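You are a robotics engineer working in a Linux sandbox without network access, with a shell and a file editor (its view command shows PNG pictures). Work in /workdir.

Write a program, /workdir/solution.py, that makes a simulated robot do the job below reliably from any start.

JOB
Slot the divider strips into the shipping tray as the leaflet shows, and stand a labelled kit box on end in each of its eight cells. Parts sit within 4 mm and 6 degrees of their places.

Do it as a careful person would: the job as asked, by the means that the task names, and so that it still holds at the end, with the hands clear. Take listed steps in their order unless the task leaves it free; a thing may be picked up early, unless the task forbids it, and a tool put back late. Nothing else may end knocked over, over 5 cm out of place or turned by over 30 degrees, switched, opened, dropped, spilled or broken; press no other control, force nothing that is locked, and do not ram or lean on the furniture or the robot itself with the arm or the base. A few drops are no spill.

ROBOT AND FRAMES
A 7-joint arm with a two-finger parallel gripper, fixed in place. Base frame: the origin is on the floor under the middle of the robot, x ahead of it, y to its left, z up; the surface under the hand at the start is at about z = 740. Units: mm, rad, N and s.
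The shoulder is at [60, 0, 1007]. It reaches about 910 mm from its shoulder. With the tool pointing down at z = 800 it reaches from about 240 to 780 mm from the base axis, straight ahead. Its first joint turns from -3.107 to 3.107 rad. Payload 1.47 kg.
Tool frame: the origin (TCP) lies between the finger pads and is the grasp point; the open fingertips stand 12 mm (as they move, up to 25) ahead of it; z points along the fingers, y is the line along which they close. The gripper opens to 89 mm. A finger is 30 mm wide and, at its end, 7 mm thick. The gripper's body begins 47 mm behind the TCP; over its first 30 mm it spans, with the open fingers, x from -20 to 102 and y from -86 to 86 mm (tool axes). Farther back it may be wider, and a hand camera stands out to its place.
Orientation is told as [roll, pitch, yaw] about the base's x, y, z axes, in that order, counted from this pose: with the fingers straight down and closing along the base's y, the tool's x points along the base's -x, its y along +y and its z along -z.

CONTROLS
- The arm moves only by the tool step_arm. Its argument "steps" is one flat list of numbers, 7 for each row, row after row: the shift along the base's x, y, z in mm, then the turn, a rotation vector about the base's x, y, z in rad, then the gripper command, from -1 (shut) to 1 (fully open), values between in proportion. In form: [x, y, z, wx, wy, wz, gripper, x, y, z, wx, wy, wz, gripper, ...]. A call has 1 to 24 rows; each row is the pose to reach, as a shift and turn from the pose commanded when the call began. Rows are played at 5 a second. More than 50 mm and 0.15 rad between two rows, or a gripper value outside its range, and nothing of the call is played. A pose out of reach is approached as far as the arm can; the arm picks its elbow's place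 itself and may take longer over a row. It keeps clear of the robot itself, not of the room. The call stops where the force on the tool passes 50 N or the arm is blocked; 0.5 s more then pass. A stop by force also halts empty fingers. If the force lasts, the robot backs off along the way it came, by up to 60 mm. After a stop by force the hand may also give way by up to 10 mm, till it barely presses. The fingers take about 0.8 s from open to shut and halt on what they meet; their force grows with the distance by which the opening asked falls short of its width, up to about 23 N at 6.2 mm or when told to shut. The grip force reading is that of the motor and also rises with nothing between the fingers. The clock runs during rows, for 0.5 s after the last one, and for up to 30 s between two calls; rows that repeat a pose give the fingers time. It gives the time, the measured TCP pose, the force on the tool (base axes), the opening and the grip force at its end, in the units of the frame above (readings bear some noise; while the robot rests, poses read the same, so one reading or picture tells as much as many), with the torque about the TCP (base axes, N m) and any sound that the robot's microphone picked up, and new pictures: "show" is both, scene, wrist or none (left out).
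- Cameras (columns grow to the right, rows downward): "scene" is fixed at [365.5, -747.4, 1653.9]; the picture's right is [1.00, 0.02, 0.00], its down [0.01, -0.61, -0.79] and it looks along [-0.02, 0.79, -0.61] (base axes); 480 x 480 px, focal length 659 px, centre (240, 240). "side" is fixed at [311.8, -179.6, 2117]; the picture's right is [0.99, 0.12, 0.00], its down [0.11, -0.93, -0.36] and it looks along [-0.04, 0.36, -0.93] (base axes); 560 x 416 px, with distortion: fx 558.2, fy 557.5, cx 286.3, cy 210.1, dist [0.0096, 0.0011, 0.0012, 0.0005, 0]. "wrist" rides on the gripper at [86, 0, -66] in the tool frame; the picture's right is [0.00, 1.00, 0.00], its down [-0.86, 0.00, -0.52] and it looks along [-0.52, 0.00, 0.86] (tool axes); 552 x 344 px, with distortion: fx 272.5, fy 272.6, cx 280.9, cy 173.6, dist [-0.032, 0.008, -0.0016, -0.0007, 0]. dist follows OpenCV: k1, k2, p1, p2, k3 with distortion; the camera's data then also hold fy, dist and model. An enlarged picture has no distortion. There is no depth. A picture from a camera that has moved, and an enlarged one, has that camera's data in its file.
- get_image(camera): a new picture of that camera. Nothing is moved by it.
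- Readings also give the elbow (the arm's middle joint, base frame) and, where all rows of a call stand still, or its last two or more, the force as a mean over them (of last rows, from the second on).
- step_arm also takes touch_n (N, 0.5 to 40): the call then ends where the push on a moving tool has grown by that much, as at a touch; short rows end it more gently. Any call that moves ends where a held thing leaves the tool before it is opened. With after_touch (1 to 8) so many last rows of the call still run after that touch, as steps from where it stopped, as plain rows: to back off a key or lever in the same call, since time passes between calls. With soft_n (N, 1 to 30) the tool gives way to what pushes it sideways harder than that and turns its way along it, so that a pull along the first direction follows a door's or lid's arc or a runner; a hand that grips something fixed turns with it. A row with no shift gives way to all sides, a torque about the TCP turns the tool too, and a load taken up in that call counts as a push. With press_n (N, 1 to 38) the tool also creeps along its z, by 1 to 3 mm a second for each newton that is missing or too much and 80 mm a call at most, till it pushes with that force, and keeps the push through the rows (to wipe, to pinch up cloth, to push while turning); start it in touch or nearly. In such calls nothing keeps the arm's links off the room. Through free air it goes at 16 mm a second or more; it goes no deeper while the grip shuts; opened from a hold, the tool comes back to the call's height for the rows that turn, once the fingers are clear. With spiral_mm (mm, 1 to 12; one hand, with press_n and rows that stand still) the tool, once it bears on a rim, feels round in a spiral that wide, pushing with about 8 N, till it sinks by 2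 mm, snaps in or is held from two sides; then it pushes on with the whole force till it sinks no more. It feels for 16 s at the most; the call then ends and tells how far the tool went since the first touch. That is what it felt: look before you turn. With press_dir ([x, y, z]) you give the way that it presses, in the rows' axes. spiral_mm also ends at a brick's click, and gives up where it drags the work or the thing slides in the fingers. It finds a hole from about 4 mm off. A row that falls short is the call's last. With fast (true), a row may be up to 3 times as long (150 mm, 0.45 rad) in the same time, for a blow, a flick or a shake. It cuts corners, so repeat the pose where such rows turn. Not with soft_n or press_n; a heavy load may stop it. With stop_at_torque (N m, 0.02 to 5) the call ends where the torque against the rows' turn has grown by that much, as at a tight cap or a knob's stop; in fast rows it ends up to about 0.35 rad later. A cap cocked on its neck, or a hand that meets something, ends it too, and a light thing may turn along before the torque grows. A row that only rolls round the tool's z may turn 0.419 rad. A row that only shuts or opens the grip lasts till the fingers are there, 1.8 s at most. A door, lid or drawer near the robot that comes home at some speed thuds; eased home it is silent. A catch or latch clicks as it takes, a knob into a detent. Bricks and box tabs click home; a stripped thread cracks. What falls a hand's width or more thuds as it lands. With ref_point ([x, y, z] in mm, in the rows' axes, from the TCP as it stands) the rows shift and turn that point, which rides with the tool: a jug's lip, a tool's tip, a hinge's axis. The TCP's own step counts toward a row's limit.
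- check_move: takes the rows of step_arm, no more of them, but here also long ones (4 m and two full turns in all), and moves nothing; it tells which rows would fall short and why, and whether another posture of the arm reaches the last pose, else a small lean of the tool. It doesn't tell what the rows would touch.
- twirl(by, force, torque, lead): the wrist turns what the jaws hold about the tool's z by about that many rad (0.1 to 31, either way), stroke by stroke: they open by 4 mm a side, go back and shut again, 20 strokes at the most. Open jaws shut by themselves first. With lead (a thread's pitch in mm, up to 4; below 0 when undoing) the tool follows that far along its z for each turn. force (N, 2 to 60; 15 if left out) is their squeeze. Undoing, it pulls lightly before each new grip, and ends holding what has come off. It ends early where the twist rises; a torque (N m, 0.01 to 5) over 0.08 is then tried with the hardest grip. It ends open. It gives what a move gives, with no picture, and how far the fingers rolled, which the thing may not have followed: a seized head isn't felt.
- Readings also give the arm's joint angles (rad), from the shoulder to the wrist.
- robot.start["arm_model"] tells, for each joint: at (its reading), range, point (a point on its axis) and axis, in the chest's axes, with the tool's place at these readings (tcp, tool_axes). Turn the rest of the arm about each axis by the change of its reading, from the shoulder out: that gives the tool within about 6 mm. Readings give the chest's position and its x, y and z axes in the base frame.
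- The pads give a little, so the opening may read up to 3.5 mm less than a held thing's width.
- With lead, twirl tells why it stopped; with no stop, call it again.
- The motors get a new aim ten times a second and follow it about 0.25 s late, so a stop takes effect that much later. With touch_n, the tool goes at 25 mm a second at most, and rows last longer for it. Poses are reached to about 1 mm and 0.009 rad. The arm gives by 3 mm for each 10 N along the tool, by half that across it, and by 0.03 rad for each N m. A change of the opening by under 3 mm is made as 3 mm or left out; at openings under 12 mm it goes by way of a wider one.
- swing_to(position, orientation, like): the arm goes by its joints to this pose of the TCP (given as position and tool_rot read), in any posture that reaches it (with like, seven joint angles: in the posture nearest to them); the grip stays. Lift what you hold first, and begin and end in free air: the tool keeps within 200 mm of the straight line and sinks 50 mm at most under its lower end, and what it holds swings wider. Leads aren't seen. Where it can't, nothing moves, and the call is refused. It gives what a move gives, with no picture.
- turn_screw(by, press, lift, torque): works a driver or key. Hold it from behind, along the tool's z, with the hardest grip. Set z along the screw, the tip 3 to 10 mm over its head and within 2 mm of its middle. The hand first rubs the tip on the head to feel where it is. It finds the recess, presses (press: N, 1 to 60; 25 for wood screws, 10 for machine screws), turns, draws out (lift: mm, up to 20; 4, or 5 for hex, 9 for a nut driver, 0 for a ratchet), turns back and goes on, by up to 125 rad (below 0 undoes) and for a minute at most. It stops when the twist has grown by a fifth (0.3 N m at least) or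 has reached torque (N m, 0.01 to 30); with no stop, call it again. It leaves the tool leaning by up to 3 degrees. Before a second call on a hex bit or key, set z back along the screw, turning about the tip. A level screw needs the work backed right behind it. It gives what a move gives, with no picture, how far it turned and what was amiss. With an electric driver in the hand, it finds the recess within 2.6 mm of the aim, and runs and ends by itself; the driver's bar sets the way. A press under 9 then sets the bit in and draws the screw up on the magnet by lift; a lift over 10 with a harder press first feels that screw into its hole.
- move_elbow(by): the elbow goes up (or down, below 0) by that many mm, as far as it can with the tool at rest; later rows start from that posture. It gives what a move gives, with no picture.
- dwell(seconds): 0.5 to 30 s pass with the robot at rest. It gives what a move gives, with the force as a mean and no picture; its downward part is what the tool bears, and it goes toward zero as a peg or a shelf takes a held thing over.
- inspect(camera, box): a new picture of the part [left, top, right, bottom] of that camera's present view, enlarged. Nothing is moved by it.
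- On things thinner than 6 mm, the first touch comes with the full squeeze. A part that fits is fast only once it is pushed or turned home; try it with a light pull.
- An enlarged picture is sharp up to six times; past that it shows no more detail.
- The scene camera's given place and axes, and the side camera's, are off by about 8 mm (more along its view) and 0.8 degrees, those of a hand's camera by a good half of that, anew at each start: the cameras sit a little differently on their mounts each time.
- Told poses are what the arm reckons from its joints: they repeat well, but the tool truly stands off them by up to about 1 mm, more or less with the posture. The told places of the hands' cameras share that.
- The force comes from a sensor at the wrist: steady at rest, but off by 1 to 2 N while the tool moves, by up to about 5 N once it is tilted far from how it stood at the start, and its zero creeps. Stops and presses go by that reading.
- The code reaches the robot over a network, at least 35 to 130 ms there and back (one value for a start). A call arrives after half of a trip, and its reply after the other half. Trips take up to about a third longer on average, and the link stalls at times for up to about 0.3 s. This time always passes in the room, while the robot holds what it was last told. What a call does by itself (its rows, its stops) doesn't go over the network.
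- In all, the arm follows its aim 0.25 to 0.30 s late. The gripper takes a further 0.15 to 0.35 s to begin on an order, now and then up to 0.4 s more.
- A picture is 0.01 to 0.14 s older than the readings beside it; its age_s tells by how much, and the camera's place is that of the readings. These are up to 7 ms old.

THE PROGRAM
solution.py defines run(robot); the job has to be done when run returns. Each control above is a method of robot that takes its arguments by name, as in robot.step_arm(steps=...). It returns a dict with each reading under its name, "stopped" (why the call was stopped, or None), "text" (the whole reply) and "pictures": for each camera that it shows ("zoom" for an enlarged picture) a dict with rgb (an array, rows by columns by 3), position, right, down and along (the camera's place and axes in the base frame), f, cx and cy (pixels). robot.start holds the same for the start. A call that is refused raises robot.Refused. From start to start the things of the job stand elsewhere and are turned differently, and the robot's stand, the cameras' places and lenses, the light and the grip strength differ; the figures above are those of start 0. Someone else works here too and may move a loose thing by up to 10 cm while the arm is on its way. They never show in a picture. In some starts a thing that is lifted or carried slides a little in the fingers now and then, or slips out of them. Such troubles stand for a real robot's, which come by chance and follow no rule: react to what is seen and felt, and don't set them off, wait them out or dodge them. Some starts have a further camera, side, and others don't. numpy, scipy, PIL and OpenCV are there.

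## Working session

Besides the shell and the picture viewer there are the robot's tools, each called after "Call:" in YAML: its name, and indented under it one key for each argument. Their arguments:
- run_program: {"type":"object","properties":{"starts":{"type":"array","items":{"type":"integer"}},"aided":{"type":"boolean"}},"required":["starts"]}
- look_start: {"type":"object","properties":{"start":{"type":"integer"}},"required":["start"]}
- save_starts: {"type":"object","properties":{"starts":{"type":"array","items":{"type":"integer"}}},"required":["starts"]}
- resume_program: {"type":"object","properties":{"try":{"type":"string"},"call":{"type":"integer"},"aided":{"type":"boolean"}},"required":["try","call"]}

Start 0 reads:
t: 0.0
position: [186.7, 435.8, 1068.0]
tool_rot: [-0.002, 0.0, 0.0]
contact_force: [0.0, 0.0, 0.0]
ft_torque: [0.0, 0.0, 0.0]
opening: 88.8
gripper_force: 0.0
joint angles: [1.283, -0.087, 0.005, 1.847, 0.0, 1.382, -1.855]
elbow: [67.0, 25.9, 1302.8]
chest position: [-0.2, 0.1, 1007.2]
chest axes: [[1.0, 0.0, 0.0], [0.0, 1.0, 0.0], [0.0, 0.0, 1.0]]
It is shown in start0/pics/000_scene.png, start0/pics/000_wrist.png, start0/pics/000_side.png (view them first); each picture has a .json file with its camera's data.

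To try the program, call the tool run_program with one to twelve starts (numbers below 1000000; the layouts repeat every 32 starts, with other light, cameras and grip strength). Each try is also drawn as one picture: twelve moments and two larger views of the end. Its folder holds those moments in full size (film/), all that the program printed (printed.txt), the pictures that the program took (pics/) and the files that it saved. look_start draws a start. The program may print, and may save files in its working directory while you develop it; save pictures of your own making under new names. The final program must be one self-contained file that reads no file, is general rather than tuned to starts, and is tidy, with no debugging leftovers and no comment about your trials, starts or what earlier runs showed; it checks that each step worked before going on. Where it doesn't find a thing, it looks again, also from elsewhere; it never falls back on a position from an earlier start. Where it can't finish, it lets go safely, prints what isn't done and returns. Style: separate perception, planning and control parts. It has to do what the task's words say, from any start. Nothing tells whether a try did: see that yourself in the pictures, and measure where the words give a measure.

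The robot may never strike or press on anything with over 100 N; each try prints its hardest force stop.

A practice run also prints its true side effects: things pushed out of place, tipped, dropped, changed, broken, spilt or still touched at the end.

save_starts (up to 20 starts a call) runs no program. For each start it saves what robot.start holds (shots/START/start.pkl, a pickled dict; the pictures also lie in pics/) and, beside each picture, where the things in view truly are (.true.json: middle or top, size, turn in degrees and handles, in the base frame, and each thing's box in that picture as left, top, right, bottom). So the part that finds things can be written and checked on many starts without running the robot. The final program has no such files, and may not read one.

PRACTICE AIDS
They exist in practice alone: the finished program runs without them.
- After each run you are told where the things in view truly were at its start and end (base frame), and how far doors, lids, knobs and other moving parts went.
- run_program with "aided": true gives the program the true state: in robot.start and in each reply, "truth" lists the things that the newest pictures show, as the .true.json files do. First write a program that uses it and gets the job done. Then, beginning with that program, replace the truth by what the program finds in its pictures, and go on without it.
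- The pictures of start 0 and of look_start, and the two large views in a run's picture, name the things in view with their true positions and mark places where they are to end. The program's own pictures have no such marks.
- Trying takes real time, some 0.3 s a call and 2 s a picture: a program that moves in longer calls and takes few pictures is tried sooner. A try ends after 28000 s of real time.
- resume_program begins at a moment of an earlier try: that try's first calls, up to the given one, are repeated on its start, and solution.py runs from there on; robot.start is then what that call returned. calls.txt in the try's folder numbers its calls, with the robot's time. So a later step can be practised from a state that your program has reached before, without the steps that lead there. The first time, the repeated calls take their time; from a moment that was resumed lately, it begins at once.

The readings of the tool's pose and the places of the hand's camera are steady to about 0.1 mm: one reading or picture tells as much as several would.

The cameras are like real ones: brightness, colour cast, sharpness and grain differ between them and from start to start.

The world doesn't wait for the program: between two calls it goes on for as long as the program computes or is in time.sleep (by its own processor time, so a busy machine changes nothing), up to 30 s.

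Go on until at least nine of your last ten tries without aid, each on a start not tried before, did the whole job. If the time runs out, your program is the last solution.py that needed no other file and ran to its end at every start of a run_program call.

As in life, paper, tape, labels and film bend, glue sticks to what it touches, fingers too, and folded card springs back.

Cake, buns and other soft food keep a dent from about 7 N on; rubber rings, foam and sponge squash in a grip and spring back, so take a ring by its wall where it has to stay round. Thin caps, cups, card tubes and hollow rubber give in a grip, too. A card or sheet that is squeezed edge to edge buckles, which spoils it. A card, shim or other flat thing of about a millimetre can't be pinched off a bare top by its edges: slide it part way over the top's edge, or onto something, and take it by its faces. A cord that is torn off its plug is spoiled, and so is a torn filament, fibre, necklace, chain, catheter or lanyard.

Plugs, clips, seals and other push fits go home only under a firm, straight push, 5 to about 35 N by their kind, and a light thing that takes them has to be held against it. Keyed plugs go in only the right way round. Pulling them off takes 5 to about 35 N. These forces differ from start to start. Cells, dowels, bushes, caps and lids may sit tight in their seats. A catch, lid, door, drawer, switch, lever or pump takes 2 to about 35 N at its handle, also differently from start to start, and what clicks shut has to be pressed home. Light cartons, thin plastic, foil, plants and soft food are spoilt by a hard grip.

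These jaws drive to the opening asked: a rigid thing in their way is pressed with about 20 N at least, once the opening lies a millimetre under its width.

```bash
cd /workdir && ls -laR . | head -50 && cat start0/pics/*.json
```

```text
.:
total 16
drwxr-xr-x  4 agent agent 4096 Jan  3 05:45 .
drwxr-xr-x 22 root  root  4096 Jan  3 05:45 ..
drwxr-xr-x  2 agent agent 4096 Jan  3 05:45 pics
drwxr-xr-x  3 agent agent 4096 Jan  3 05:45 start0

./pics:
total 8
drwxr-xr-x 2 agent agent 4096 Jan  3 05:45 .
drwxr-xr-x 4 agent agent 4096 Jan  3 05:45 ..

./start0:
total 12
drwxr-xr-x 3 agent agent 4096 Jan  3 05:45 .
drwxr-xr-x 4 agent agent 4096 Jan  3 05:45 ..
drwxr-xr-x 2 agent agent 4096 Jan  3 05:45 pics

./start0/pics:
total 1080
drwxr-xr-x 2 agent agent   4096 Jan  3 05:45 .
drwxr-xr-x 3 agent agent   4096 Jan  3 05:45 ..
-rw-r--r-- 1 agent agent    195 Jan  1  1970 000_scene.json
-rw-r--r-- 1 agent agent 376508 Jan  1  1970 000_scene.png
-rw-r--r-- 1 agent agent    271 Jan  1  1970 000_side.json
-rw-r--r-- 1 agent agent 373662 Jan  1  1970 000_side.png
-rw-r--r-- 1 agent agent    271 Jan  1  1970 000_wrist.json
-rw-r--r-- 1 agent agent 328956 Jan  1  1970 000_wrist.png
{"position": [365.5, -747.4, 1653.9], "right": [0.9997, 0.0228, 0.0], "down": [0.0139, -0.6121, -0.7906], "along": [-0.018, 0.7904, -0.6123], "f": 659.4, "cx": 240.0, "cy": 240.0, "age_s": 0.097}{"position": [311.8, -179.6, 2117.0], "right": [0.9931, 0.1171, 0.0], "down": [0.1093, -0.9269, -0.359], "along": [-0.042, 0.3565, -0.9333], "f": 558.2, "cx": 286.3, "cy": 210.1, "fy": 557.5, "dist": [0.0096, 0.0011, 0.0012, 0.0005, 0], "model": "radial", "age_s": 0.096}{"position": [100.9, 435.7, 1134.5], "right": [-0.0006, 1.0, 0.0003], "down": [0.8561, 0.0003, 0.5168], "along": [0.5168, 0.0004, -0.8561], "f": 272.5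, "cx": 280.9, "cy": 173.6, "fy": 272.6, "dist": [-0.032, 0.008, -0.0016, -0.0007, 0], "model": "radial", "age_s": 0.044}
```

View /workdir/start0/pics/000_scene.png

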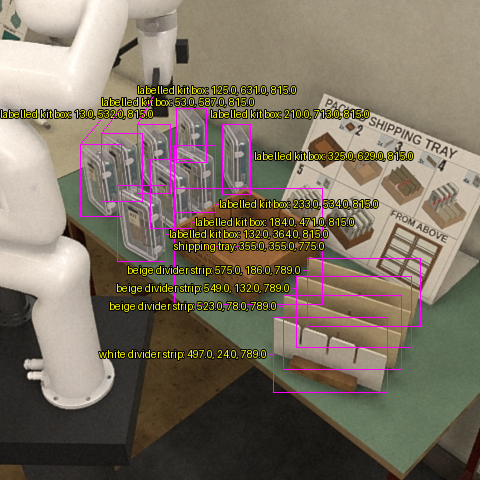

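View /workdir/start0/pics/000_wrist.png

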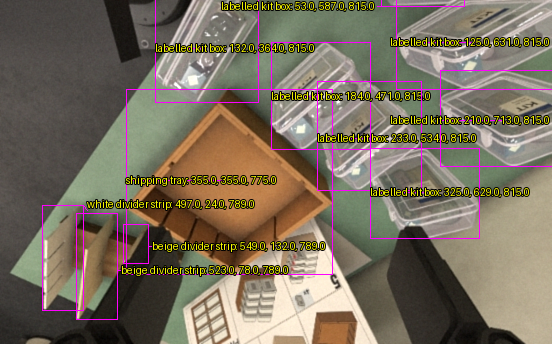

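View /workdir/start0/pics/000_side.png

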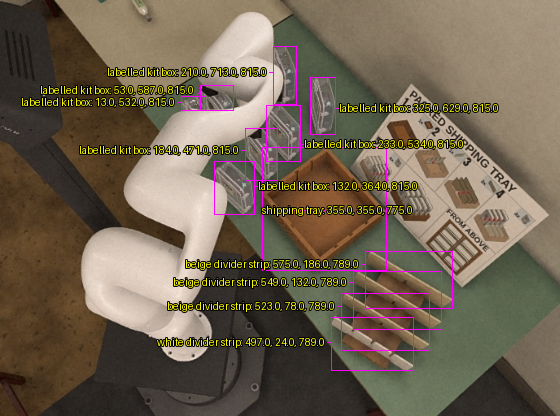

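Call:
save_starts:
  starts: [0,1,2,3,4,5,6,7,8,9,10,11,12,13,14,15,16,17,18,19]

```text
shots/0: start.pkl, pics/000_scene.true.json, pics/000_wrist.true.json, pics/000_side.true.json
shots/1: start.pkl, pics/000_scene.true.json, pics/000_wrist.true.json, pics/000_side.true.json
shots/2: start.pkl, pics/000_scene.true.json, pics/000_wrist.true.json, pics/000_side.true.json
shots/3: start.pkl, pics/000_scene.true.json, pics/000_wrist.true.json, pics/000_side.true.json
shots/4: start.pkl, pics/000_scene.true.json, pics/000_wrist.true.json, pics/000_side.true.json
shots/5: start.pkl, pics/000_scene.true.json, pics/000_wrist.true.json, pics/000_side.true.json
shots/6: start.pkl, pics/000_scene.true.json, pics/000_wrist.true.json, pics/000_side.true.json
shots/7: start.pkl, pics/000_scene.true.json, pics/000_wrist.true.json, pics/000_side.true.json
shots/8: start.pkl, pics/000_scene.true.json, pics/000_wrist.true.json, pics/000_side.true.json
shots/9: start.pkl, pics/000_scene.true.json, pics/000_wrist.true.json, pics/000_side.true.json
shots/10: start.pkl, pics/000_scene.true.json, pics/000_wrist.true.json, pics/000_side.true.json
shots/11: start.pkl, pics/000_scene.true.json, pics/000_wrist.true.json, pics/000_side.true.json
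shots/12: start.pkl, pics/000_scene.true.json, pics/000_wrist.true.json, pics/000_side.true.json
shots/13: start.pkl, pics/000_scene.true.json, pics/000_wrist.true.json, pics/000_side.true.json
shots/14: start.pkl, pics/000_scene.true.json, pics/000_wrist.true.json, pics/000_side.true.json
shots/15: start.pkl, pics/000_scene.true.json, pics/000_wrist.true.json, pics/000_side.true.json
shots/16: start.pkl, pics/000_scene.true.json, pics/000_wrist.true.json, pics/000_side.true.json
shots/17: start.pkl, pics/000_scene.true.json, pics/000_wrist.true.json, pics/000_side.true.json
shots/18: start.pkl, pics/000_scene.true.json, pics/000_wrist.true.json, pics/000_side.true.json
shots/19: start.pkl, pics/000_scene.true.json, pics/000_wrist.true.json, pics/000_side.true.json
```

```bash
cd /workdir && ls -R shots | head -40; ls pics | head; nproc; free -g; python3 -c "import cv2, scipy, numpy, sys; print(cv2.__version__, scipy.__version__, numpy.__version__, sys.version)"; pip list 2>/dev/null
```

```text
shots:
0
1
10
11
12
13
14
15
16
17
18
19
2
3
4
5
6
7
8
9

shots/0:
pics
start.pkl

shots/0/pics:
000_scene.json
000_scene.png
000_scene.true.json
000_side.json
000_side.png
000_side.true.json
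000_wrist.json
000_wrist.png
000_wrist.true.json

shots/1:
pics
start.pkl
2
               total        used        free      shared  buff/cache   available
Mem:               3           0           3           0           0           3
Swap:              0           0           0
4.12.0 1.16.1 2.3.5 3.13.15 (main, Aug  5 2026, 12:25:43) [GCC 15.3.0]
```

```bash
cd /workdir && cat shots/0/pics/000_scene.true.json; echo; cat shots/0/pics/000_wrist.true.json; python3 -c "
import pickle
s=pickle.load(open('shots/0/start.pkl','rb'))
for k,v in s.items():
    if k!='pictures': print(k,':',v)
for k,v in s['pictures'].items():
    print(k,{a:(b if a!='rgb' else b.shape) for a,b in v.items()})
"
```

```text
{"time_s": 0.0, "things": [{"name": "shipping tray", "centre": [355.0, 355.0, 775.0], "size": [230.0, 216.0, 70.0], "yaw": -45.0, "tilt": 0, "foot_top_z": [740.0, 810.0], "box": [174, 188, 322, 304]}, {"name": "white divider strip", "centre": [497.0, 24.0, 789.0], "size": [203.0, 4.0, 88.0], "yaw": -26.0, "tilt": 0, "foot_top_z": [745.0, 833.0], "box": [273, 317, 387, 392]}, {"name": "beige divider strip", "centre": [523.0, 78.0, 789.0], "size": [217.0, 4.0, 88.0], "yaw": -26.0, "tilt": 0, "foot_top_z": [745.0, 833.0], "box": [283, 295, 401, 369]}, {"name": "beige divider strip", "centre": [549.0, 132.0, 789.0], "size": [217.0, 4.0, 88.0], "yaw": -26.0, "tilt": 0, "foot_top_z": [745.0, 833.0], "box": [296, 276, 411, 347]}, {"name": "beige divider strip", "centre": [575.0, 186.0, 789.0], "size": [217.0, 4.0, 88.0], "yaw": -26.0, "tilt": 0, "foot_top_z": [745.0, 833.0], "box": [307, 258, 420, 326]}, {"name": "labelled kit box", "centre": [132.0, 364.0, 815.0], "size": [98.0, 42.0, 150.0], "yaw": -38.0, "tilt": 0, "foot_top_z": [740.0, 890.0], "box": [117, 185, 165, 261]}, {"name":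 "labelled kit box", "centre": [184.0, 471.0, 815.0], "size": [98.0, 42.0, 150.0], "yaw": -47.0, "tilt": 0, "foot_top_z": [740.0, 890.0], "box": [150, 159, 191, 228]}, {"name": "labelled kit box", "centre": [233.0, 534.0, 815.0], "size": [98.0, 42.0, 150.0], "yaw": -44.0, "tilt": 0, "foot_top_z": [740.0, 890.0], "box": [174, 145, 215, 212]}, {"name": "labelled kit box", "centre": [325.0, 629.0, 815.0], "size": [98.0, 42.0, 150.0], "yaw": -72.0, "tilt": 0, "foot_top_z": [740.0, 890.0], "box": [222, 124, 250, 194]}, {"name": "labelled kit box", "centre": [13.0, 532.0, 815.0], "size": [98.0, 42.0, 150.0], "yaw": -51.0, "tilt": 0, "foot_top_z": [740.0, 890.0], "box": [80, 144, 121, 216]}, {"name": "labelled kit box", "centre": [53.0, 587.0, 815.0], "size": [98.0, 42.0, 150.0], "yaw": -47.0, "tilt": 0, "foot_top_z": [740.0, 890.0], "box": [101, 133, 142, 201]}, {"name": "labelled kit box", "centre": [125.0, 631.0, 815.0], "size": [98.0, 42.0, 150.0], "yaw": -59.0, "tilt": 0, "foot_top_z": [740.0, 890.0], "box": [137, 124, 170, 193]}, {"name": "labelled kit box", "centre": [210.0, 713.0, 815.0], "size": [98.0, 42.0, 150.0], "yaw": -64.0, "tilt": 0, "foot_top_z": [740.0, 890.0], "box": [176, 108, 206, 162]}]}
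{"time_s": 0.0, "things": [{"name": "shipping tray", "centre": [355.0, 355.0, 775.0], "size": [230.0, 216.0, 70.0], "yaw": -45.0, "tilt": 0, "foot_top_z": [740.0, 810.0], "box": [126, 89, 332, 274]}, {"name": "white divider strip", "centre": [497.0, 24.0, 789.0], "size": [203.0, 4.0, 88.0], "yaw": -26.0, "tilt": 0, "foot_top_z": [745.0, 833.0], "box": [42, 205, 83, 310]}, {"name": "beige divider strip", "centre": [523.0, 78.0, 789.0], "size": [217.0, 4.0, 88.0], "yaw": -26.0, "tilt": 0, "foot_top_z": [745.0, 833.0], "box": [76, 213, 117, 319]}, {"name": "beige divider strip", "centre": [549.0, 132.0, 789.0], "size": [217.0, 4.0, 88.0], "yaw": -26.0, "tilt": 0, "foot_top_z": [745.0, 833.0], "box": [123, 224, 148, 263]}, {"name": "beige divider strip", "centre": [575.0, 186.0, 789.0], "size": [217.0, 4.0, 88.0], "yaw": -26.0, "tilt": 0, "foot_top_z": [745.0, 833.0]}, {"name": "labelled kit box", "centre": [132.0, 364.0, 815.0], "size": [98.0, 42.0, 150.0], "yaw": -38.0, "tilt": 0, "foot_top_z": [740.0, 890.0], "box": [155, -7, 258, 102]}, {"name": "labelled kit box", "centre": [184.0, 471.0, 815.0], "size": [98.0, 42.0, 150.0], "yaw": -47.0, "tilt": 0, "foot_top_z": [740.0, 890.0], "box": [271, 42, 370, 149]}, {"name": "labelled kit box", "centre": [233.0, 534.0, 815.0], "size": [98.0, 42.0, 150.0], "yaw": -44.0, "tilt": 0, "foot_top_z": [740.0, 890.0], "box": [317, 81, 421, 190]}, {"name": "labelled kit box", "centre": [325.0, 629.0, 815.0], "size": [98.0, 42.0, 150.0], "yaw": -72.0, "tilt": 0, "foot_top_z": [740.0, 890.0], "box": [370, 148, 479, 238]}, {"name": "labelled kit box", "centre": [13.0, 532.0, 815.0], "size": [98.0, 42.0, 150.0], "yaw": -51.0, "tilt": 0, "foot_top_z": [740.0, 890.0]}, {"name": "labelled kit box", "centre": [53.0, 587.0, 815.0], "size": [98.0,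 42.0, 150.0], "yaw": -47.0, "tilt": 0, "foot_top_z": [740.0, 890.0], "box": [381, -6, 464, 6]}, {"name": "labelled kit box", "centre": [125.0, 631.0, 815.0], "size": [98.0, 42.0, 150.0], "yaw": -59.0, "tilt": 0, "foot_top_z": [740.0, 890.0], "box": [396, -6, 563, 89]}, {"name": "labelled kit box", "centre": [210.0, 713.0, 815.0], "size": [98.0, 42.0, 150.0], "yaw": -64.0, "tilt": 0, "foot_top_z": [740.0, 890.0], "box": [440, 70, 563, 166]}]}stopped : None
text : t: 0.0
position: [186.7, 435.8, 1068.0]
tool_rot: [-0.002, 0.0, 0.0]
contact_force: [0.0, 0.0, 0.0]
ft_torque: [0.0, 0.0, 0.0]
opening: 88.8
gripper_force: 0.0
joint angles: [1.283, -0.087, 0.005, 1.847, 0.0, 1.382, -1.855]
elbow: [67.0, 25.9, 1302.8]
chest position: [-0.2, 0.1, 1007.2]
chest axes: [[1.0, 0.0, 0.0], [0.0, 1.0, 0.0], [0.0, 0.0, 1.0]]
t : 0.0
position : [186.7, 435.8, 1068.0]
tool_rot : [-0.002, 0.0, 0.0]
contact_force : [0.0, 0.0, 0.0]
ft_torque : [0.0, 0.0, 0.0]
opening : 88.8
gripper_force : 0.0
joint angles : [1.283, -0.087, 0.005, 1.847, 0.0, 1.382, -1.855]
elbow : [67.0, 25.9, 1302.8]
chest position : [-0.2, 0.1, 1007.2]
chest axes : [[1.0, 0.0, 0.0], [0.0, 1.0, 0.0], [0.0, 0.0, 1.0]]
arm_model : {'at': [1.28247, -0.08657, 0.00524, 1.84708, 0.00052, 1.3823, -1.85494], 'range': [[-3.05433, 3.05433], [-2.02458, 2.05949], [-3.05433, 3.05433], [-0.05236, 3.15905], [-3.05433, 3.05433], [-1.65806, 3.10669], [-3.05433, 3.05433]], 'point': [[60.0, 0.0, 0.0], [60.0, 0.0, 0.0], [52.8, -24.3, 291.9], [67.4, 26.0, 296.4], [165.5, 362.9, 308.0], [165.5, 362.9, 308.0], [186.7, 435.8, 210.9]], 'axis': [[0.0, 0.0, 1.0], [-0.9587, 0.2843, 0.0], [-0.0246, -0.0828, 0.9963], [-0.9602, 0.2794, -0.0004], [0.2745, 0.9429, -0.1886], [-0.9601, 0.2795, 0.0001], [-0.0005, -0.0011, -1.0]], 'slides': [False, False, False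, False, False, False, False], 'tcp': [186.6, 435.6, 61.1], 'tool_axes': [[-1.0, -0.0008, 0.0005], [-0.0008, 1.0, -0.0011], [-0.0005, -0.0011, -1.0]]}
scene {'position': array([ 365.5, -747.4, 1653.9]), 'right': array([0.9997, 0.0228, 0.    ]), 'down': array([ 0.0139, -0.6121, -0.7906]), 'along': array([-0.018 ,  0.7904, -0.6123]), 'f': 659.4, 'cx': 240.0, 'cy': 240.0, 'age_s': 0.097, 'rgb': (480, 480, 3)}
wrist {'position': array([ 100.9,  435.7, 1134.5]), 'right': array([-6.e-04,  1.e+00,  3.e-04]), 'down': array([8.561e-01, 3.000e-04, 5.168e-01]), 'along': array([ 5.168e-01,  4.000e-04, -8.561e-01]), 'f': 272.5, 'cx': 280.9, 'cy': 173.6, 'fy': 272.6, 'dist': array([-0.032 ,  0.008 , -0.0016, -0.0007,  0.    ]), 'model': 'radial', 'age_s': 0.044, 'rgb': (344, 552, 3)}
side {'position': array([ 311.8, -179.6, 2117. ]), 'right': array([0.9931, 0.1171, 0.    ]), 'down': array([ 0.1093, -0.9269, -0.359 ]), 'along': array([-0.042 ,  0.3565, -0.9333]), 'f': 558.2, 'cx': 286.3, 'cy': 210.1, 'fy': 557.5, 'dist': array([0.0096, 0.0011, 0.0012, 0.0005, 0.    ]), 'model': 'radial', 'age_s': 0.096, 'rgb': (416, 560, 3)}
```

```bash
cd /workdir && mkdir -p viz && python3 -c "
from PIL import Image
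for cam,(w,h) in {'scene':(480,480),'wrist':(552,344),'side':(560,416)}.items():
  for b in range(2):
    im=Image.new('RGB',(w*4,h*3))
    for i in range(12):
        s=b*12+i
        if s>19: break
        im.paste(Image.open(f'shots/{s}/pics/000_{cam}.png'),((i%4)*w,(i//4)*h))
    im.save(f'viz/m_{cam}{b}.png')
"
```

```text
(no output)
```

View /workdir/viz/m_scene0.png

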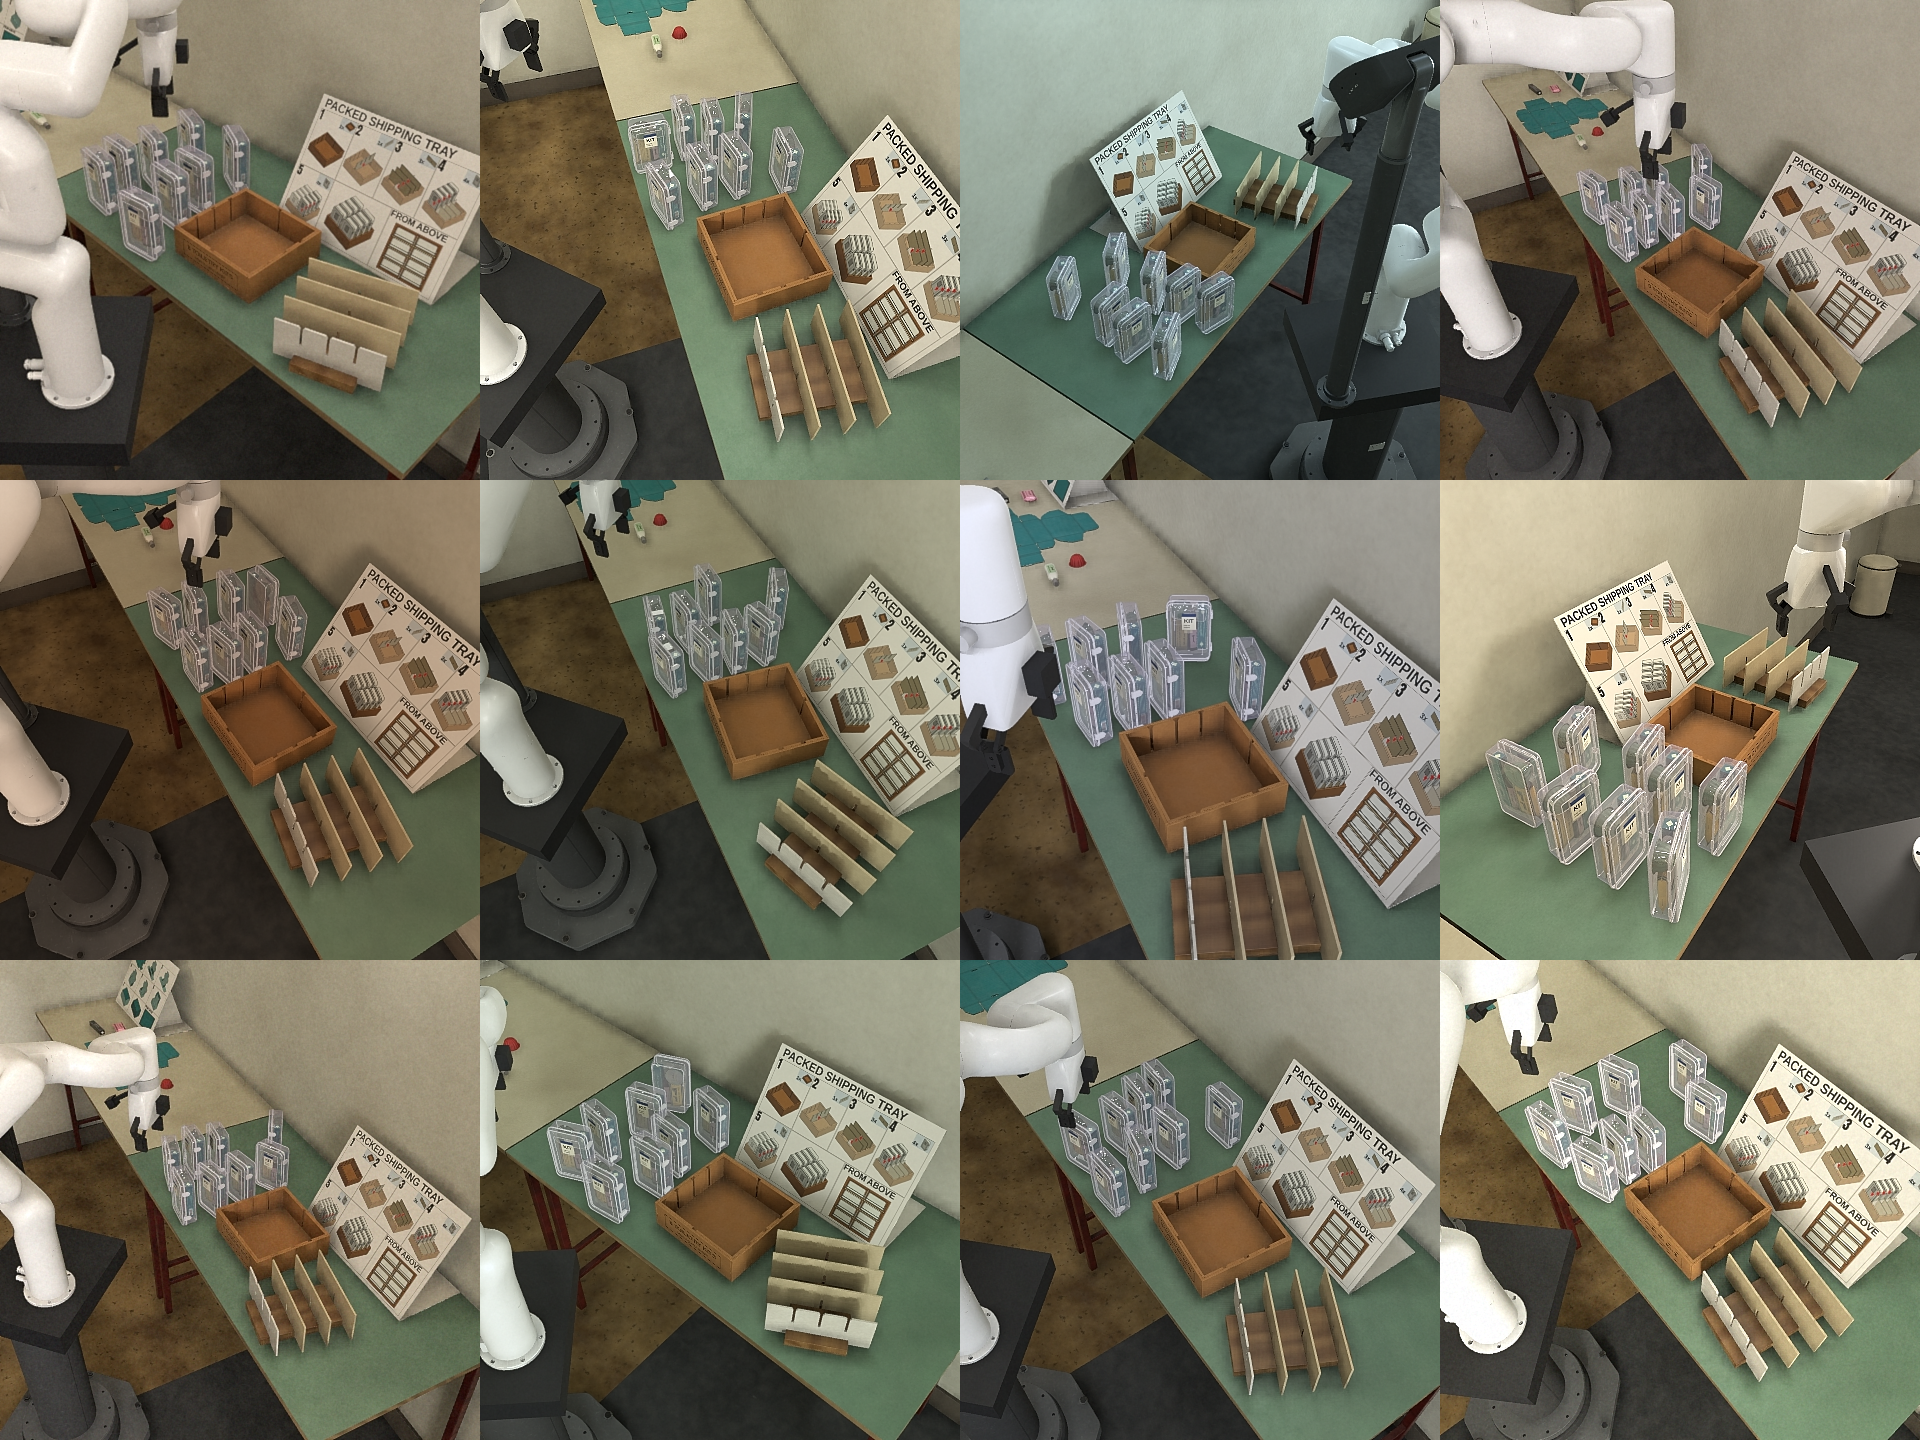

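```bash
cd /workdir && python3 -c "
import pickle, json, numpy as np
for s in range(20):
    st=pickle.load(open(f'shots/{s}/start.pkl','rb'))
    th={}
    for cam in ['scene','wrist','side']:
        for t in json.load(open(f'shots/{s}/pics/000_{cam}.true.json'))['things']:
            th[(t['name'],tuple(t['centre']))]=t
    print('==',s,st['position'],st['tool_rot'],st['chest position'],st['joint angles'],list(st['pictures']), st['pictures']['scene']['position'], st['pictures']['wrist']['f'],st['pictures']['wrist']['rgb'].shape)
    for t in th.values():
        if 'kit' in t['name']: continue
        print('   ',t['name'],t['centre'],t['size'],t['yaw'],round(np.hypot(t['centre'][0]-60,t['centre'][1])))
    print('   ',[(t['centre'][0],t['centre'][1],t['yaw'],round(np.hypot(t['centre'][0]-60,t['centre'][1]))) for t in th.values() if 'kit' in t['name']], set(tuple(t['size']) for t in th.values() if 'kit' in t['name']))
"
```

```text
== 0 [186.7, 435.8, 1068.0] [-0.002, 0.0, 0.0] [-0.2, 0.1, 1007.2] [1.283, -0.087, 0.005, 1.847, 0.0, 1.382, -1.855] ['scene', 'wrist', 'side'] [ 365.5 -747.4 1653.9] 272.5 (344, 552, 3)
    shipping tray [355.0, 355.0, 775.0] [230.0, 216.0, 70.0] -45.0 462
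    white divider strip [497.0, 24.0, 789.0] [203.0, 4.0, 88.0] -26.0 438
    beige divider strip [523.0, 78.0, 789.0] [217.0, 4.0, 88.0] -26.0 470
    beige divider strip [549.0, 132.0, 789.0] [217.0, 4.0, 88.0] -26.0 507
    beige divider strip [575.0, 186.0, 789.0] [217.0, 4.0, 88.0] -26.0 548
    [(132.0, 364.0, -38.0, 371), (184.0, 471.0, -47.0, 487), (233.0, 534.0, -44.0, 561), (325.0, 629.0, -72.0, 683), (13.0, 532.0, -51.0, 534), (53.0, 587.0, -47.0, 587), (125.0, 631.0, -59.0, 634), (210.0, 713.0, -64.0, 729)] {(98.0, 42.0, 150.0)}
== 1 [-56.8, 379.5, 1092.0] [0.0, 0.0, 0.0] [-0.3, -0.1, 1007.1] [1.852, -0.272, 0.014, 1.963, 0.005, 1.45, -1.276] ['scene', 'wrist', 'side'] [ 620.  -134.1 1681. ] 272.5 (344, 552, 3)
    shipping tray [438.0, 432.0, 775.0] [230.0, 216.0, 70.0] -43.0 574
    white divider strip [562.0, 180.0, 789.0] [203.0, 4.0, 88.0] -53.0 533
    beige divider strip [610.0, 216.0, 789.0] [217.0, 4.0, 88.0] -53.0 591
    beige divider strip [658.0, 252.0, 789.0] [217.0, 4.0, 88.0] -53.0 649
    beige divider strip [706.0, 288.0, 789.0] [217.0, 4.0, 88.0] -53.0 707
    [(190.0, 453.0, -32.0, 471), (237.0, 540.0, -37.0, 568), (290.0, 606.0, -35.0, 648), (390.0, 672.0, -47.0, 749), (74.0, 579.0, 43.0, 579), (119.0, 665.0, -47.0, 668), (188.0, 685.0, -50.0, 697), (246.0, 739.0, -66.0, 762)] {(98.0, 42.0, 150.0)}
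== 2 [386.1, 69.2, 1069.5] [0.004, 0.0, 0.004] [-0.1, 0.0, 1007.0] [1.363, -0.81, -0.764, 2.176, -0.524, 1.604, -2.386] ['scene', 'wrist', 'side'] [-894.4  628.5 2031.4] 272.5 (344, 552, 3)
    shipping tray [390.0, 395.0, 775.0] [230.0, 216.0, 70.0] -43.0 515
    white divider strip [525.0, 53.0, 789.0] [203.0, 4.0, 88.0] -34.0 468
    beige divider strip [558.0, 103.0, 789.0] [217.0, 4.0, 88.0] -34.0 509
    beige divider strip [591.0, 153.0, 789.0] [217.0, 4.0, 88.0] -34.0 553
    beige divider strip [624.0, 203.0, 789.0] [217.0, 4.0, 88.0] -34.0 599
    strip holder [574.0, 128.0, 751.0] [120.0, 230.0, 22.0] -34.0 530
    [(151.0, 404.0, -62.0, 414), (190.0, 477.0, -55.0, 494), (244.0, 540.0, -23.0, 570), (328.0, 627.0, -17.0, 682), (42.0, 538.0, -26.0, 538), (101.0, 611.0, -54.0, 612), (160.0, 654.0, -46.0, 662), (267.0, 763.0, -23.0, 791)] {(98.0, 42.0, 150.0)}
== 3 [388.2, 251.8, 1093.1] [0.0, 0.0, 0.0] [0.0, 0.0, 1006.9] [0.714, -0.216, -0.052, 1.908, -0.012, 1.45, -2.477] ['scene', 'wrist', 'side'] [ 599.4 -464.7 1528.2] 272.5 (344, 552, 3)
    shipping tray [482.0, 255.0, 775.0] [230.0, 216.0, 70.0] -29.0 493
    white divider strip [624.0, 14.0, 789.0] [203.0, 4.0, 88.0] -51.0 564
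    beige divider strip [671.0, 52.0, 789.0] [217.0, 4.0, 88.0] -51.0 613
    beige divider strip [718.0, 89.0, 789.0] [217.0, 4.0, 88.0] -51.0 664
    beige divider strip [764.0, 127.0, 789.0] [217.0, 4.0, 88.0] -51.0 715
    [(255.0, 332.0, -35.0, 385), (295.0, 399.0, -45.0, 463), (360.0, 440.0, -47.0, 533), (444.0, 516.0, -34.0, 643), (126.0, 463.0, -32.0, 468), (229.0, 502.0, -45.0, 530), (284.0, 553.0, -43.0, 597), (398.0, 677.0, -62.0, 757)] {(98.0, 42.0, 150.0)}
== 4 [298.9, 422.9, 1078.8] [0.004, -0.002, -0.003] [0.1, 0.2, 1007.1] [1.044, 0.021, 0.014, 1.696, 0.0, 1.421, -2.08] ['scene', 'wrist', 'side'] [ 588.6 -285.1 1623.4] 272.5 (344, 552, 3)
    shipping tray [470.0, 316.0, 775.0] [230.0, 216.0, 70.0] -42.0 518
    white divider strip [591.0, 72.0, 789.0] [203.0, 4.0, 88.0] -56.0 536
    beige divider strip [640.0, 106.0, 789.0] [217.0, 4.0, 88.0] -56.0 590
    beige divider strip [690.0, 139.0, 789.0] [217.0, 4.0, 88.0] -56.0 645
    beige divider strip [739.0, 173.0, 789.0] [217.0, 4.0, 88.0] -56.0 701
    [(267.0, 412.0, -43.0, 461), (330.0, 449.0, -32.0, 524), (378.0, 503.0, -42.0, 595), (460.0, 586.0, -55.0, 710), (144.0, 526.0, -27.0, 533), (204.0, 575.0, -51.0, 593), (280.0, 644.0, -46.0, 681), (354.0, 683.0, 141.0, 744)] {(98.0, 42.0, 150.0)}
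== 5 [38.3, 494.0, 1017.9] [0.0, 0.0, 0.0] [0.2, -0.1, 1007.2] [1.613, 0.056, 0.002, 1.829, 0.0, 1.257, -1.527] ['scene', 'wrist', 'side'] [ 608.3 -290.8 1626.4] 272.5 (344, 552, 3)
    shipping tray [475.0, 311.0, 775.0] [230.0, 216.0, 70.0] -52.0 519
    white divider strip [647.0, 4.0, 789.0] [203.0, 4.0, 88.0] -23.0 587
    beige divider strip [671.0, 59.0, 789.0] [217.0, 4.0, 88.0] -23.0 614
    beige divider strip [695.0, 114.0, 789.0] [217.0, 4.0, 88.0] -23.0 645
    beige divider strip [718.0, 169.0, 789.0] [217.0, 4.0, 88.0] -23.0 679
    [(225.0, 351.0, -33.0, 388), (293.0, 419.0, -32.0, 479), (344.0, 481.0, -50.0, 559), (398.0, 530.0, -30.0, 629), (144.0, 455.0, -54.0, 463), (207.0, 502.0, -38.0, 523), (217.0, 622.0, -44.0, 642), (395.0, 669.0, -67.0, 748)] {(98.0, 42.0, 150.0)}
== 6 [403.1, -8.1, 1060.3] [0.0, 0.0, 0.0] [-0.0, 0.1, 1006.9] [1.288, -0.895, -0.846, 2.164, -0.627, 1.649, -2.525] ['scene', 'wrist', 'side'] [ 760.3 -438.8 1547.5] 272.5 (344, 552, 3)
    shipping tray [536.0, 257.0, 775.0] [230.0, 216.0, 70.0] -47.0 541
    white divider strip [607.0, -2.0, 789.0] [203.0, 4.0, 88.0] -67.0 547
    beige divider strip [662.0, 22.0, 789.0] [217.0, 4.0, 88.0] -67.0 602
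    beige divider strip [717.0, 45.0, 789.0] [217.0, 4.0, 88.0] -67.0 659
    beige divider strip [772.0, 69.0, 789.0] [217.0, 4.0, 88.0] -67.0 715
    strip holder [689.0, 34.0, 751.0] [120.0, 230.0, 22.0] -67.0 630
    [(299.0, 322.0, -40.0, 401), (362.0, 365.0, -41.0, 474), (409.0, 429.0, -43.0, 553), (558.0, 485.0, -59.0, 695), (167.0, 399.0, -51.0, 413), (232.0, 457.0, -32.0, 488), (292.0, 531.0, -60.0, 579), (394.0, 620.0, 18.0, 704)] {(98.0, 42.0, 150.0)}
== 7 [447.1, 120.5, 1006.6] [0.002, -0.002, 0.0] [-0.1, -0.1, 1007.1] [1.351, -0.419, -0.908, 2.166, -0.342, 1.26, -2.546] ['scene', 'wrist', 'side'] [-329.1  553.5 1408.6] 272.5 (344, 552, 3)
    shipping tray [450.0, 303.0, 775.0] [230.0, 216.0, 70.0] -46.0 494
    white divider strip [593.0, 3.0, 789.0] [203.0, 4.0, 88.0] -51.0 533
    beige divider strip [640.0, 41.0, 789.0] [217.0, 4.0, 88.0] -51.0 581
    beige divider strip [686.0, 79.0, 789.0] [217.0, 4.0, 88.0] -51.0 631
    beige divider strip [733.0, 116.0, 789.0] [217.0, 4.0, 88.0] -51.0 683
    strip holder [663.0, 60.0, 751.0] [120.0, 230.0, 22.0] -51.0 606
    leaflet [711.0, 399.0, 873.0] [420.0, 193.0, 265.0] -45.0 764
    [(211.0, 355.0, -45.0, 386), (264.0, 432.0, -44.0, 478), (337.0, 460.0, -36.0, 537), (423.0, 574.0, -31.0, 679), (115.0, 465.0, -26.0, 468), (188.0, 527.0, -45.0, 542), (253.0, 596.0, -52.0, 626), (346.0, 683.0, 45.0, 740)] {(98.0, 42.0, 150.0)}
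== 8 [218.4, 313.1, 1029.7] [0.003, 0.0, 0.0] [-0.0, 0.0, 1007.0] [1.044, -0.436, 0.049, 2.283, 0.023, 1.293, -2.059] ['scene', 'wrist', 'side'] [ 855.4 -925.2 1982.4] 272.5 (344, 552, 3)
    shipping tray [537.0, 337.0, 775.0] [230.0, 216.0, 70.0] -44.0 584
    white divider strip [597.0, 57.0, 789.0] [203.0, 4.0, 88.0] -55.0 540
    beige divider strip [646.0, 91.0, 789.0] [217.0, 4.0, 88.0] -55.0 593
    beige divider strip [695.0, 125.0, 789.0] [217.0, 4.0, 88.0] -55.0 647
    beige divider strip [745.0, 159.0, 789.0] [217.0, 4.0, 88.0] -55.0 703
    [(279.0, 360.0, -49.0, 421), (346.0, 411.0, -32.0, 501), (406.0, 478.0, -34.0, 590), (475.0, 563.0, -19.0, 699), (192.0, 487.0, -58.0, 505), (234.0, 558.0, -47.0, 584), (297.0, 594.0, -51.0, 640), (442.0, 708.0, -76.0, 804)] {(98.0, 42.0, 150.0)}
== 9 [32.2, 375.1, 1028.3] [0.0, 0.0, 0.0] [-0.1, -0.0, 1007.0] [1.613, -0.347, 0.028, 2.211, 0.01, 1.276, -1.504] ['scene', 'wrist', 'side'] [ 414.2 -654.3 1855.4] 272.5 (344, 552, 3)
    shipping tray [495.0, 270.0, 775.0] [230.0, 216.0, 70.0] -47.0 512
    white divider strip [647.0, -30.0, 789.0] [203.0, 4.0, 88.0] -15.0 588
    beige divider strip [663.0, 28.0, 789.0] [217.0, 4.0, 88.0] -15.0 604
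    beige divider strip [678.0, 85.0, 789.0] [217.0, 4.0, 88.0] -15.0 624
    beige divider strip [694.0, 143.0, 789.0] [217.0, 4.0, 88.0] -15.0 650
    [(233.0, 321.0, -38.0, 365), (333.0, 390.0, -42.0, 476), (378.0, 457.0, -49.0, 557), (476.0, 538.0, -55.0, 680), (153.0, 443.0, -20.0, 453), (213.0, 502.0, -51.0, 525), (322.0, 569.0, -28.0, 626), (378.0, 677.0, 160.0, 748)] {(98.0, 42.0, 150.0)}
== 10 [206.8, 393.3, 1026.3] [0.0, 0.0, 0.0] [0.0, -0.0, 1007.2] [1.204, -0.197, 0.009, 2.08, 0.002, 1.258, -1.93] ['scene', 'wrist', 'side'] [ 627.4 -487.6 1951.8] 272.5 (344, 552, 3)
    shipping tray [518.0, 324.0, 775.0] [230.0, 216.0, 70.0] -51.0 561
    white divider strip [602.0, 75.0, 789.0] [203.0, 4.0, 88.0] -73.0 547
    beige divider strip [660.0, 92.0, 789.0] [217.0, 4.0, 88.0] -73.0 607
    beige divider strip [717.0, 110.0, 789.0] [217.0, 4.0, 88.0] -73.0 666
    beige divider strip [775.0, 127.0, 789.0] [217.0, 4.0, 88.0] -73.0 726
    [(260.0, 376.0, -41.0, 426), (312.0, 455.0, -56.0, 520), (365.0, 537.0, -37.0, 618), (477.0, 627.0, -42.0, 753), (167.0, 480.0, -28.0, 492), (239.0, 553.0, -35.0, 581), (271.0, 621.0, -45.0, 656), (305.0, 678.0, -45.0, 721)] {(98.0, 42.0, 150.0)}
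== 11 [88.0, 445.2, 1024.5] [0.0, 0.0, 0.0] [0.1, 0.1, 1006.7] [1.504, -0.108, 0.003, 1.995, 0.0, 1.255, -1.634] ['scene', 'wrist', 'side'] [ 445.  -285.8 1659.7] 272.5 (344, 552, 3)
    shipping tray [426.0, 284.0, 775.0] [230.0, 216.0, 70.0] -45.0 463
    white divider strip [513.0, 27.0, 789.0] [203.0, 4.0, 88.0] -54.0 454
    beige divider strip [561.0, 63.0, 789.0] [217.0, 4.0, 88.0] -54.0 505
    beige divider strip [610.0, 98.0, 789.0] [217.0, 4.0, 88.0] -54.0 559
    beige divider strip [658.0, 133.0, 789.0] [217.0, 4.0, 88.0] -54.0 613
    [(202.0, 329.0, -26.0, 358), (245.0, 389.0, -45.0, 431), (301.0, 418.0, -45.0, 482), (422.0, 531.0, -35.0, 643), (83.0, 413.0, -35.0, 414), (113.0, 514.0, -18.0, 517), (211.0, 586.0, -25.0, 605), (368.0, 653.0, -39.0, 722)] {(98.0, 42.0, 150.0)}
== 12 [50.1, 487.6, 1081.4] [0.0, 0.0, 0.0] [0.2, -0.0, 1006.8] [1.583, 0.031, 0.007, 1.676, 0.0, 1.435, -1.55] ['scene', 'wrist', 'side'] [  414.2 -1638.5  1982.9] 272.5 (344, 552, 3)
    shipping tray [463.0, 283.0, 775.0] [230.0, 216.0, 70.0] -49.0 492
    white divider strip [568.0, 46.0, 789.0] [203.0, 4.0, 88.0] -52.0 510
    beige divider strip [615.0, 83.0, 789.0] [217.0, 4.0, 88.0] -52.0 561
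    beige divider strip [662.0, 120.0, 789.0] [217.0, 4.0, 88.0] -52.0 614
    beige divider strip [709.0, 158.0, 789.0] [217.0, 4.0, 88.0] -52.0 668
    [(219.0, 384.0, -63.0, 416), (297.0, 423.0, -34.0, 485), (351.0, 478.0, -47.0, 560), (406.0, 550.0, -63.0, 650), (115.0, 484.0, -38.0, 487), (152.0, 559.0, -36.0, 567), (224.0, 601.0, -51.0, 623), (294.0, 629.0, -38.0, 671)] {(98.0, 42.0, 150.0)}
== 13 [375.0, 271.5, 1090.1] [0.0, 0.0, 0.0] [0.0, 0.2, 1006.9] [0.768, -0.211, -0.051, 1.911, -0.01, 1.442, -2.421] ['scene', 'wrist', 'side'] [ 640.7 -482.7 1505.4] 272.5 (344, 552, 3)
    shipping tray [520.0, 214.0, 775.0] [230.0, 216.0, 70.0] -42.0 507
    white divider strip [653.0, -35.0, 789.0] [203.0, 4.0, 88.0] -50.0 594
    beige divider strip [699.0, 4.0, 789.0] [217.0, 4.0, 88.0] -50.0 639
    beige divider strip [745.0, 42.0, 789.0] [217.0, 4.0, 88.0] -50.0 686
    beige divider strip [791.0, 81.0, 789.0] [217.0, 4.0, 88.0] -50.0 735
    [(294.0, 290.0, -49.0, 373), (345.0, 375.0, -45.0, 471), (407.0, 420.0, -35.0, 545), (518.0, 472.0, -46.0, 658), (207.0, 394.0, -25.0, 421), (260.0, 454.0, -46.0, 496), (276.0, 531.0, -38.0, 573), (491.0, 610.0, 79.0, 747)] {(98.0, 42.0, 150.0)}
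== 14 [35.6, 470.3, 1018.2] [0.0, 0.0, 0.0] [-0.0, -0.2, 1007.1] [1.606, -0.023, 0.017, 1.918, 0.0, 1.246, -1.52] ['scene', 'wrist', 'side'] [ 422.8 -313.  1565.8] 272.5 (344, 552, 3)
    shipping tray [367.0, 314.0, 775.0] [230.0, 216.0, 70.0] -44.0 439
    white divider strip [486.0, 49.0, 789.0] [203.0, 4.0, 88.0] -40.0 429
    beige divider strip [525.0, 95.0, 789.0] [217.0, 4.0, 88.0] -40.0 475
    beige divider strip [564.0, 141.0, 789.0] [217.0, 4.0, 88.0] -40.0 523
    beige divider strip [602.0, 187.0, 789.0] [217.0, 4.0, 88.0] -40.0 573
    [(141.0, 349.0, -41.0, 358), (183.0, 462.0, -51.0, 478), (232.0, 520.0, -44.0, 548), (274.0, 585.0, -66.0, 623), (47.0, 463.0, -49.0, 463), (79.0, 562.0, -65.0, 562), (124.0, 638.0, -52.0, 641), (329.0, 662.0, -71.0, 715)] {(98.0, 42.0, 150.0)}
== 15 [466.7, 74.6, 1028.1] [0.0, 0.0, 0.0] [-0.0, -0.3, 1007.2] [1.576, -0.637, -1.091, 2.061, -0.562, 1.433, -2.475] ['scene', 'wrist', 'side'] [-201.7  460.7 1672. ] 272.5 (344, 552, 3)
    shipping tray [417.0, 283.0, 775.0] [230.0, 216.0, 70.0] -42.0 456
    white divider strip [557.0, 0.0, 789.0] [203.0, 4.0, 88.0] -36.0 497
    beige divider strip [592.0, 48.0, 789.0] [217.0, 4.0, 88.0] -36.0 534
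    beige divider strip [627.0, 97.0, 789.0] [217.0, 4.0, 88.0] -36.0 575
    beige divider strip [663.0, 145.0, 789.0] [217.0, 4.0, 88.0] -36.0 620
    strip holder [610.0, 73.0, 751.0] [120.0, 230.0, 22.0] -36.0 555
    leaflet [630.0, 416.0, 873.0] [420.0, 193.0, 265.0] -47.0 706
    [(153.0, 365.0, -53.0, 377), (207.0, 448.0, -38.0, 472), (264.0, 490.0, -37.0, 531), (343.0, 532.0, -21.0, 603), (36.0, 487.0, -36.0, 488), (117.0, 535.0, -48.0, 538), (172.0, 595.0, -45.0, 605), (256.0, 633.0, -36.0, 663)] {(98.0, 42.0, 150.0)}
== 16 [377.9, 137.2, 1080.6] [0.0, 0.0, 0.0] [-0.2, -0.0, 1007.0] [1.283, -0.597, -0.634, 2.129, -0.34, 1.517, -2.386] ['scene', 'wrist', 'side'] [-303.2  498.9 1461.5] 272.5 (344, 552, 3)
    shipping tray [472.0, 348.0, 775.0] [230.0, 216.0, 70.0] -45.0 539
    white divider strip [670.0, 42.0, 789.0] [203.0, 4.0, 88.0] -13.0 611
    beige divider strip [684.0, 101.0, 789.0] [217.0, 4.0, 88.0] -13.0 632
    beige divider strip [698.0, 159.0, 789.0] [217.0, 4.0, 88.0] -13.0 658
    beige divider strip [711.0, 217.0, 789.0] [217.0, 4.0, 88.0] -13.0 686
    [(234.0, 402.0, -47.0, 438), (292.0, 448.0, -39.0, 505), (354.0, 510.0, -63.0, 589), (503.0, 587.0, -28.0, 735), (142.0, 505.0, -41.0, 512), (203.0, 565.0, -55.0, 583), (233.0, 636.0, -51.0, 659), (386.0, 689.0, -33.0, 762)] {(98.0, 42.0, 150.0)}
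== 17 [410.1, 215.2, 1062.9] [0.0, 0.0, 0.0] [-0.0, 0.1, 1006.9] [0.948, -0.25, -0.347, 2.011, -0.086, 1.367, -2.513] ['scene', 'wrist', 'side'] [ 773.4 -370.6 1440.4] 272.5 (344, 552, 3)
    shipping tray [496.0, 284.0, 775.0] [230.0, 216.0, 70.0] -45.0 520
    white divider strip [595.0, -2.0, 789.0] [203.0, 4.0, 88.0] -35.0 535
    beige divider strip [630.0, 47.0, 789.0] [217.0, 4.0, 88.0] -35.0 572
    beige divider strip [664.0, 96.0, 789.0] [217.0, 4.0, 88.0] -35.0 612
    beige divider strip [699.0, 145.0, 789.0] [217.0, 4.0, 88.0] -35.0 655
    strip holder [647.0, 71.0, 751.0] [120.0, 230.0, 22.0] -35.0 591
    leaflet [716.0, 409.0, 873.0] [420.0, 193.0, 265.0] -43.0 773
    [(273.0, 320.0, -64.0, 384), (321.0, 383.0, -48.0, 463), (373.0, 448.0, -61.0, 547), (414.0, 518.0, -53.0, 627), (174.0, 411.0, -49.0, 427), (224.0, 486.0, -50.0, 513), (237.0, 566.0, -47.0, 593), (406.0, 643.0, -43.0, 730)] {(98.0, 42.0, 150.0)}
== 18 [51.8, 396.5, 1048.5] [0.0, 0.0, 0.0] [-0.1, -0.1, 1006.9] [1.557, -0.281, 0.03, 2.096, 0.009, 1.325, -1.557] ['scene', 'wrist', 'side'] [ 702.2 -364.6 1501.2] 272.5 (344, 552, 3)
    shipping tray [381.0, 283.0, 775.0] [230.0, 216.0, 70.0] -32.0 428
    white divider strip [552.0, 20.0, 789.0] [203.0, 4.0, 88.0] -32.0 492
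    beige divider strip [584.0, 71.0, 789.0] [217.0, 4.0, 88.0] -32.0 529
    beige divider strip [615.0, 122.0, 789.0] [217.0, 4.0, 88.0] -32.0 568
    beige divider strip [647.0, 173.0, 789.0] [217.0, 4.0, 88.0] -32.0 612
    [(154.0, 352.0, -42.0, 364), (182.0, 424.0, -32.0, 441), (243.0, 483.0, -64.0, 517), (373.0, 572.0, -57.0, 652), (59.0, 481.0, -54.0, 481), (101.0, 535.0, -48.0, 537), (156.0, 590.0, -37.0, 598), (293.0, 683.0, -72.0, 722)] {(98.0, 42.0, 150.0)}
== 19 [95.9, 392.2, 1073.6] [-0.002, 0.0, 0.0] [0.1, -0.1, 1007.0] [1.468, -0.286, 0.01, 2.028, 0.002, 1.401, -1.663] ['scene', 'wrist', 'side'] [ 556.4 -598.  1862. ] 272.5 (344, 552, 3)
    shipping tray [446.0, 300.0, 775.0] [230.0, 216.0, 70.0] -43.0 489
    white divider strip [556.0, 61.0, 789.0] [203.0, 4.0, 88.0] -66.0 500
    beige divider strip [611.0, 85.0, 789.0] [217.0, 4.0, 88.0] -66.0 558
    beige divider strip [666.0, 109.0, 789.0] [217.0, 4.0, 88.0] -66.0 616
    beige divider strip [721.0, 133.0, 789.0] [217.0, 4.0, 88.0] -66.0 674
    [(236.0, 378.0, -49.0, 417), (281.0, 451.0, -45.0, 502), (324.0, 502.0, -45.0, 567), (475.0, 554.0, -23.0, 692), (116.0, 458.0, -45.0, 461), (157.0, 558.0, -49.0, 566), (227.0, 582.0, -49.0, 605), (350.0, 646.0, -50.0, 708)] {(98.0, 42.0, 150.0)}
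```

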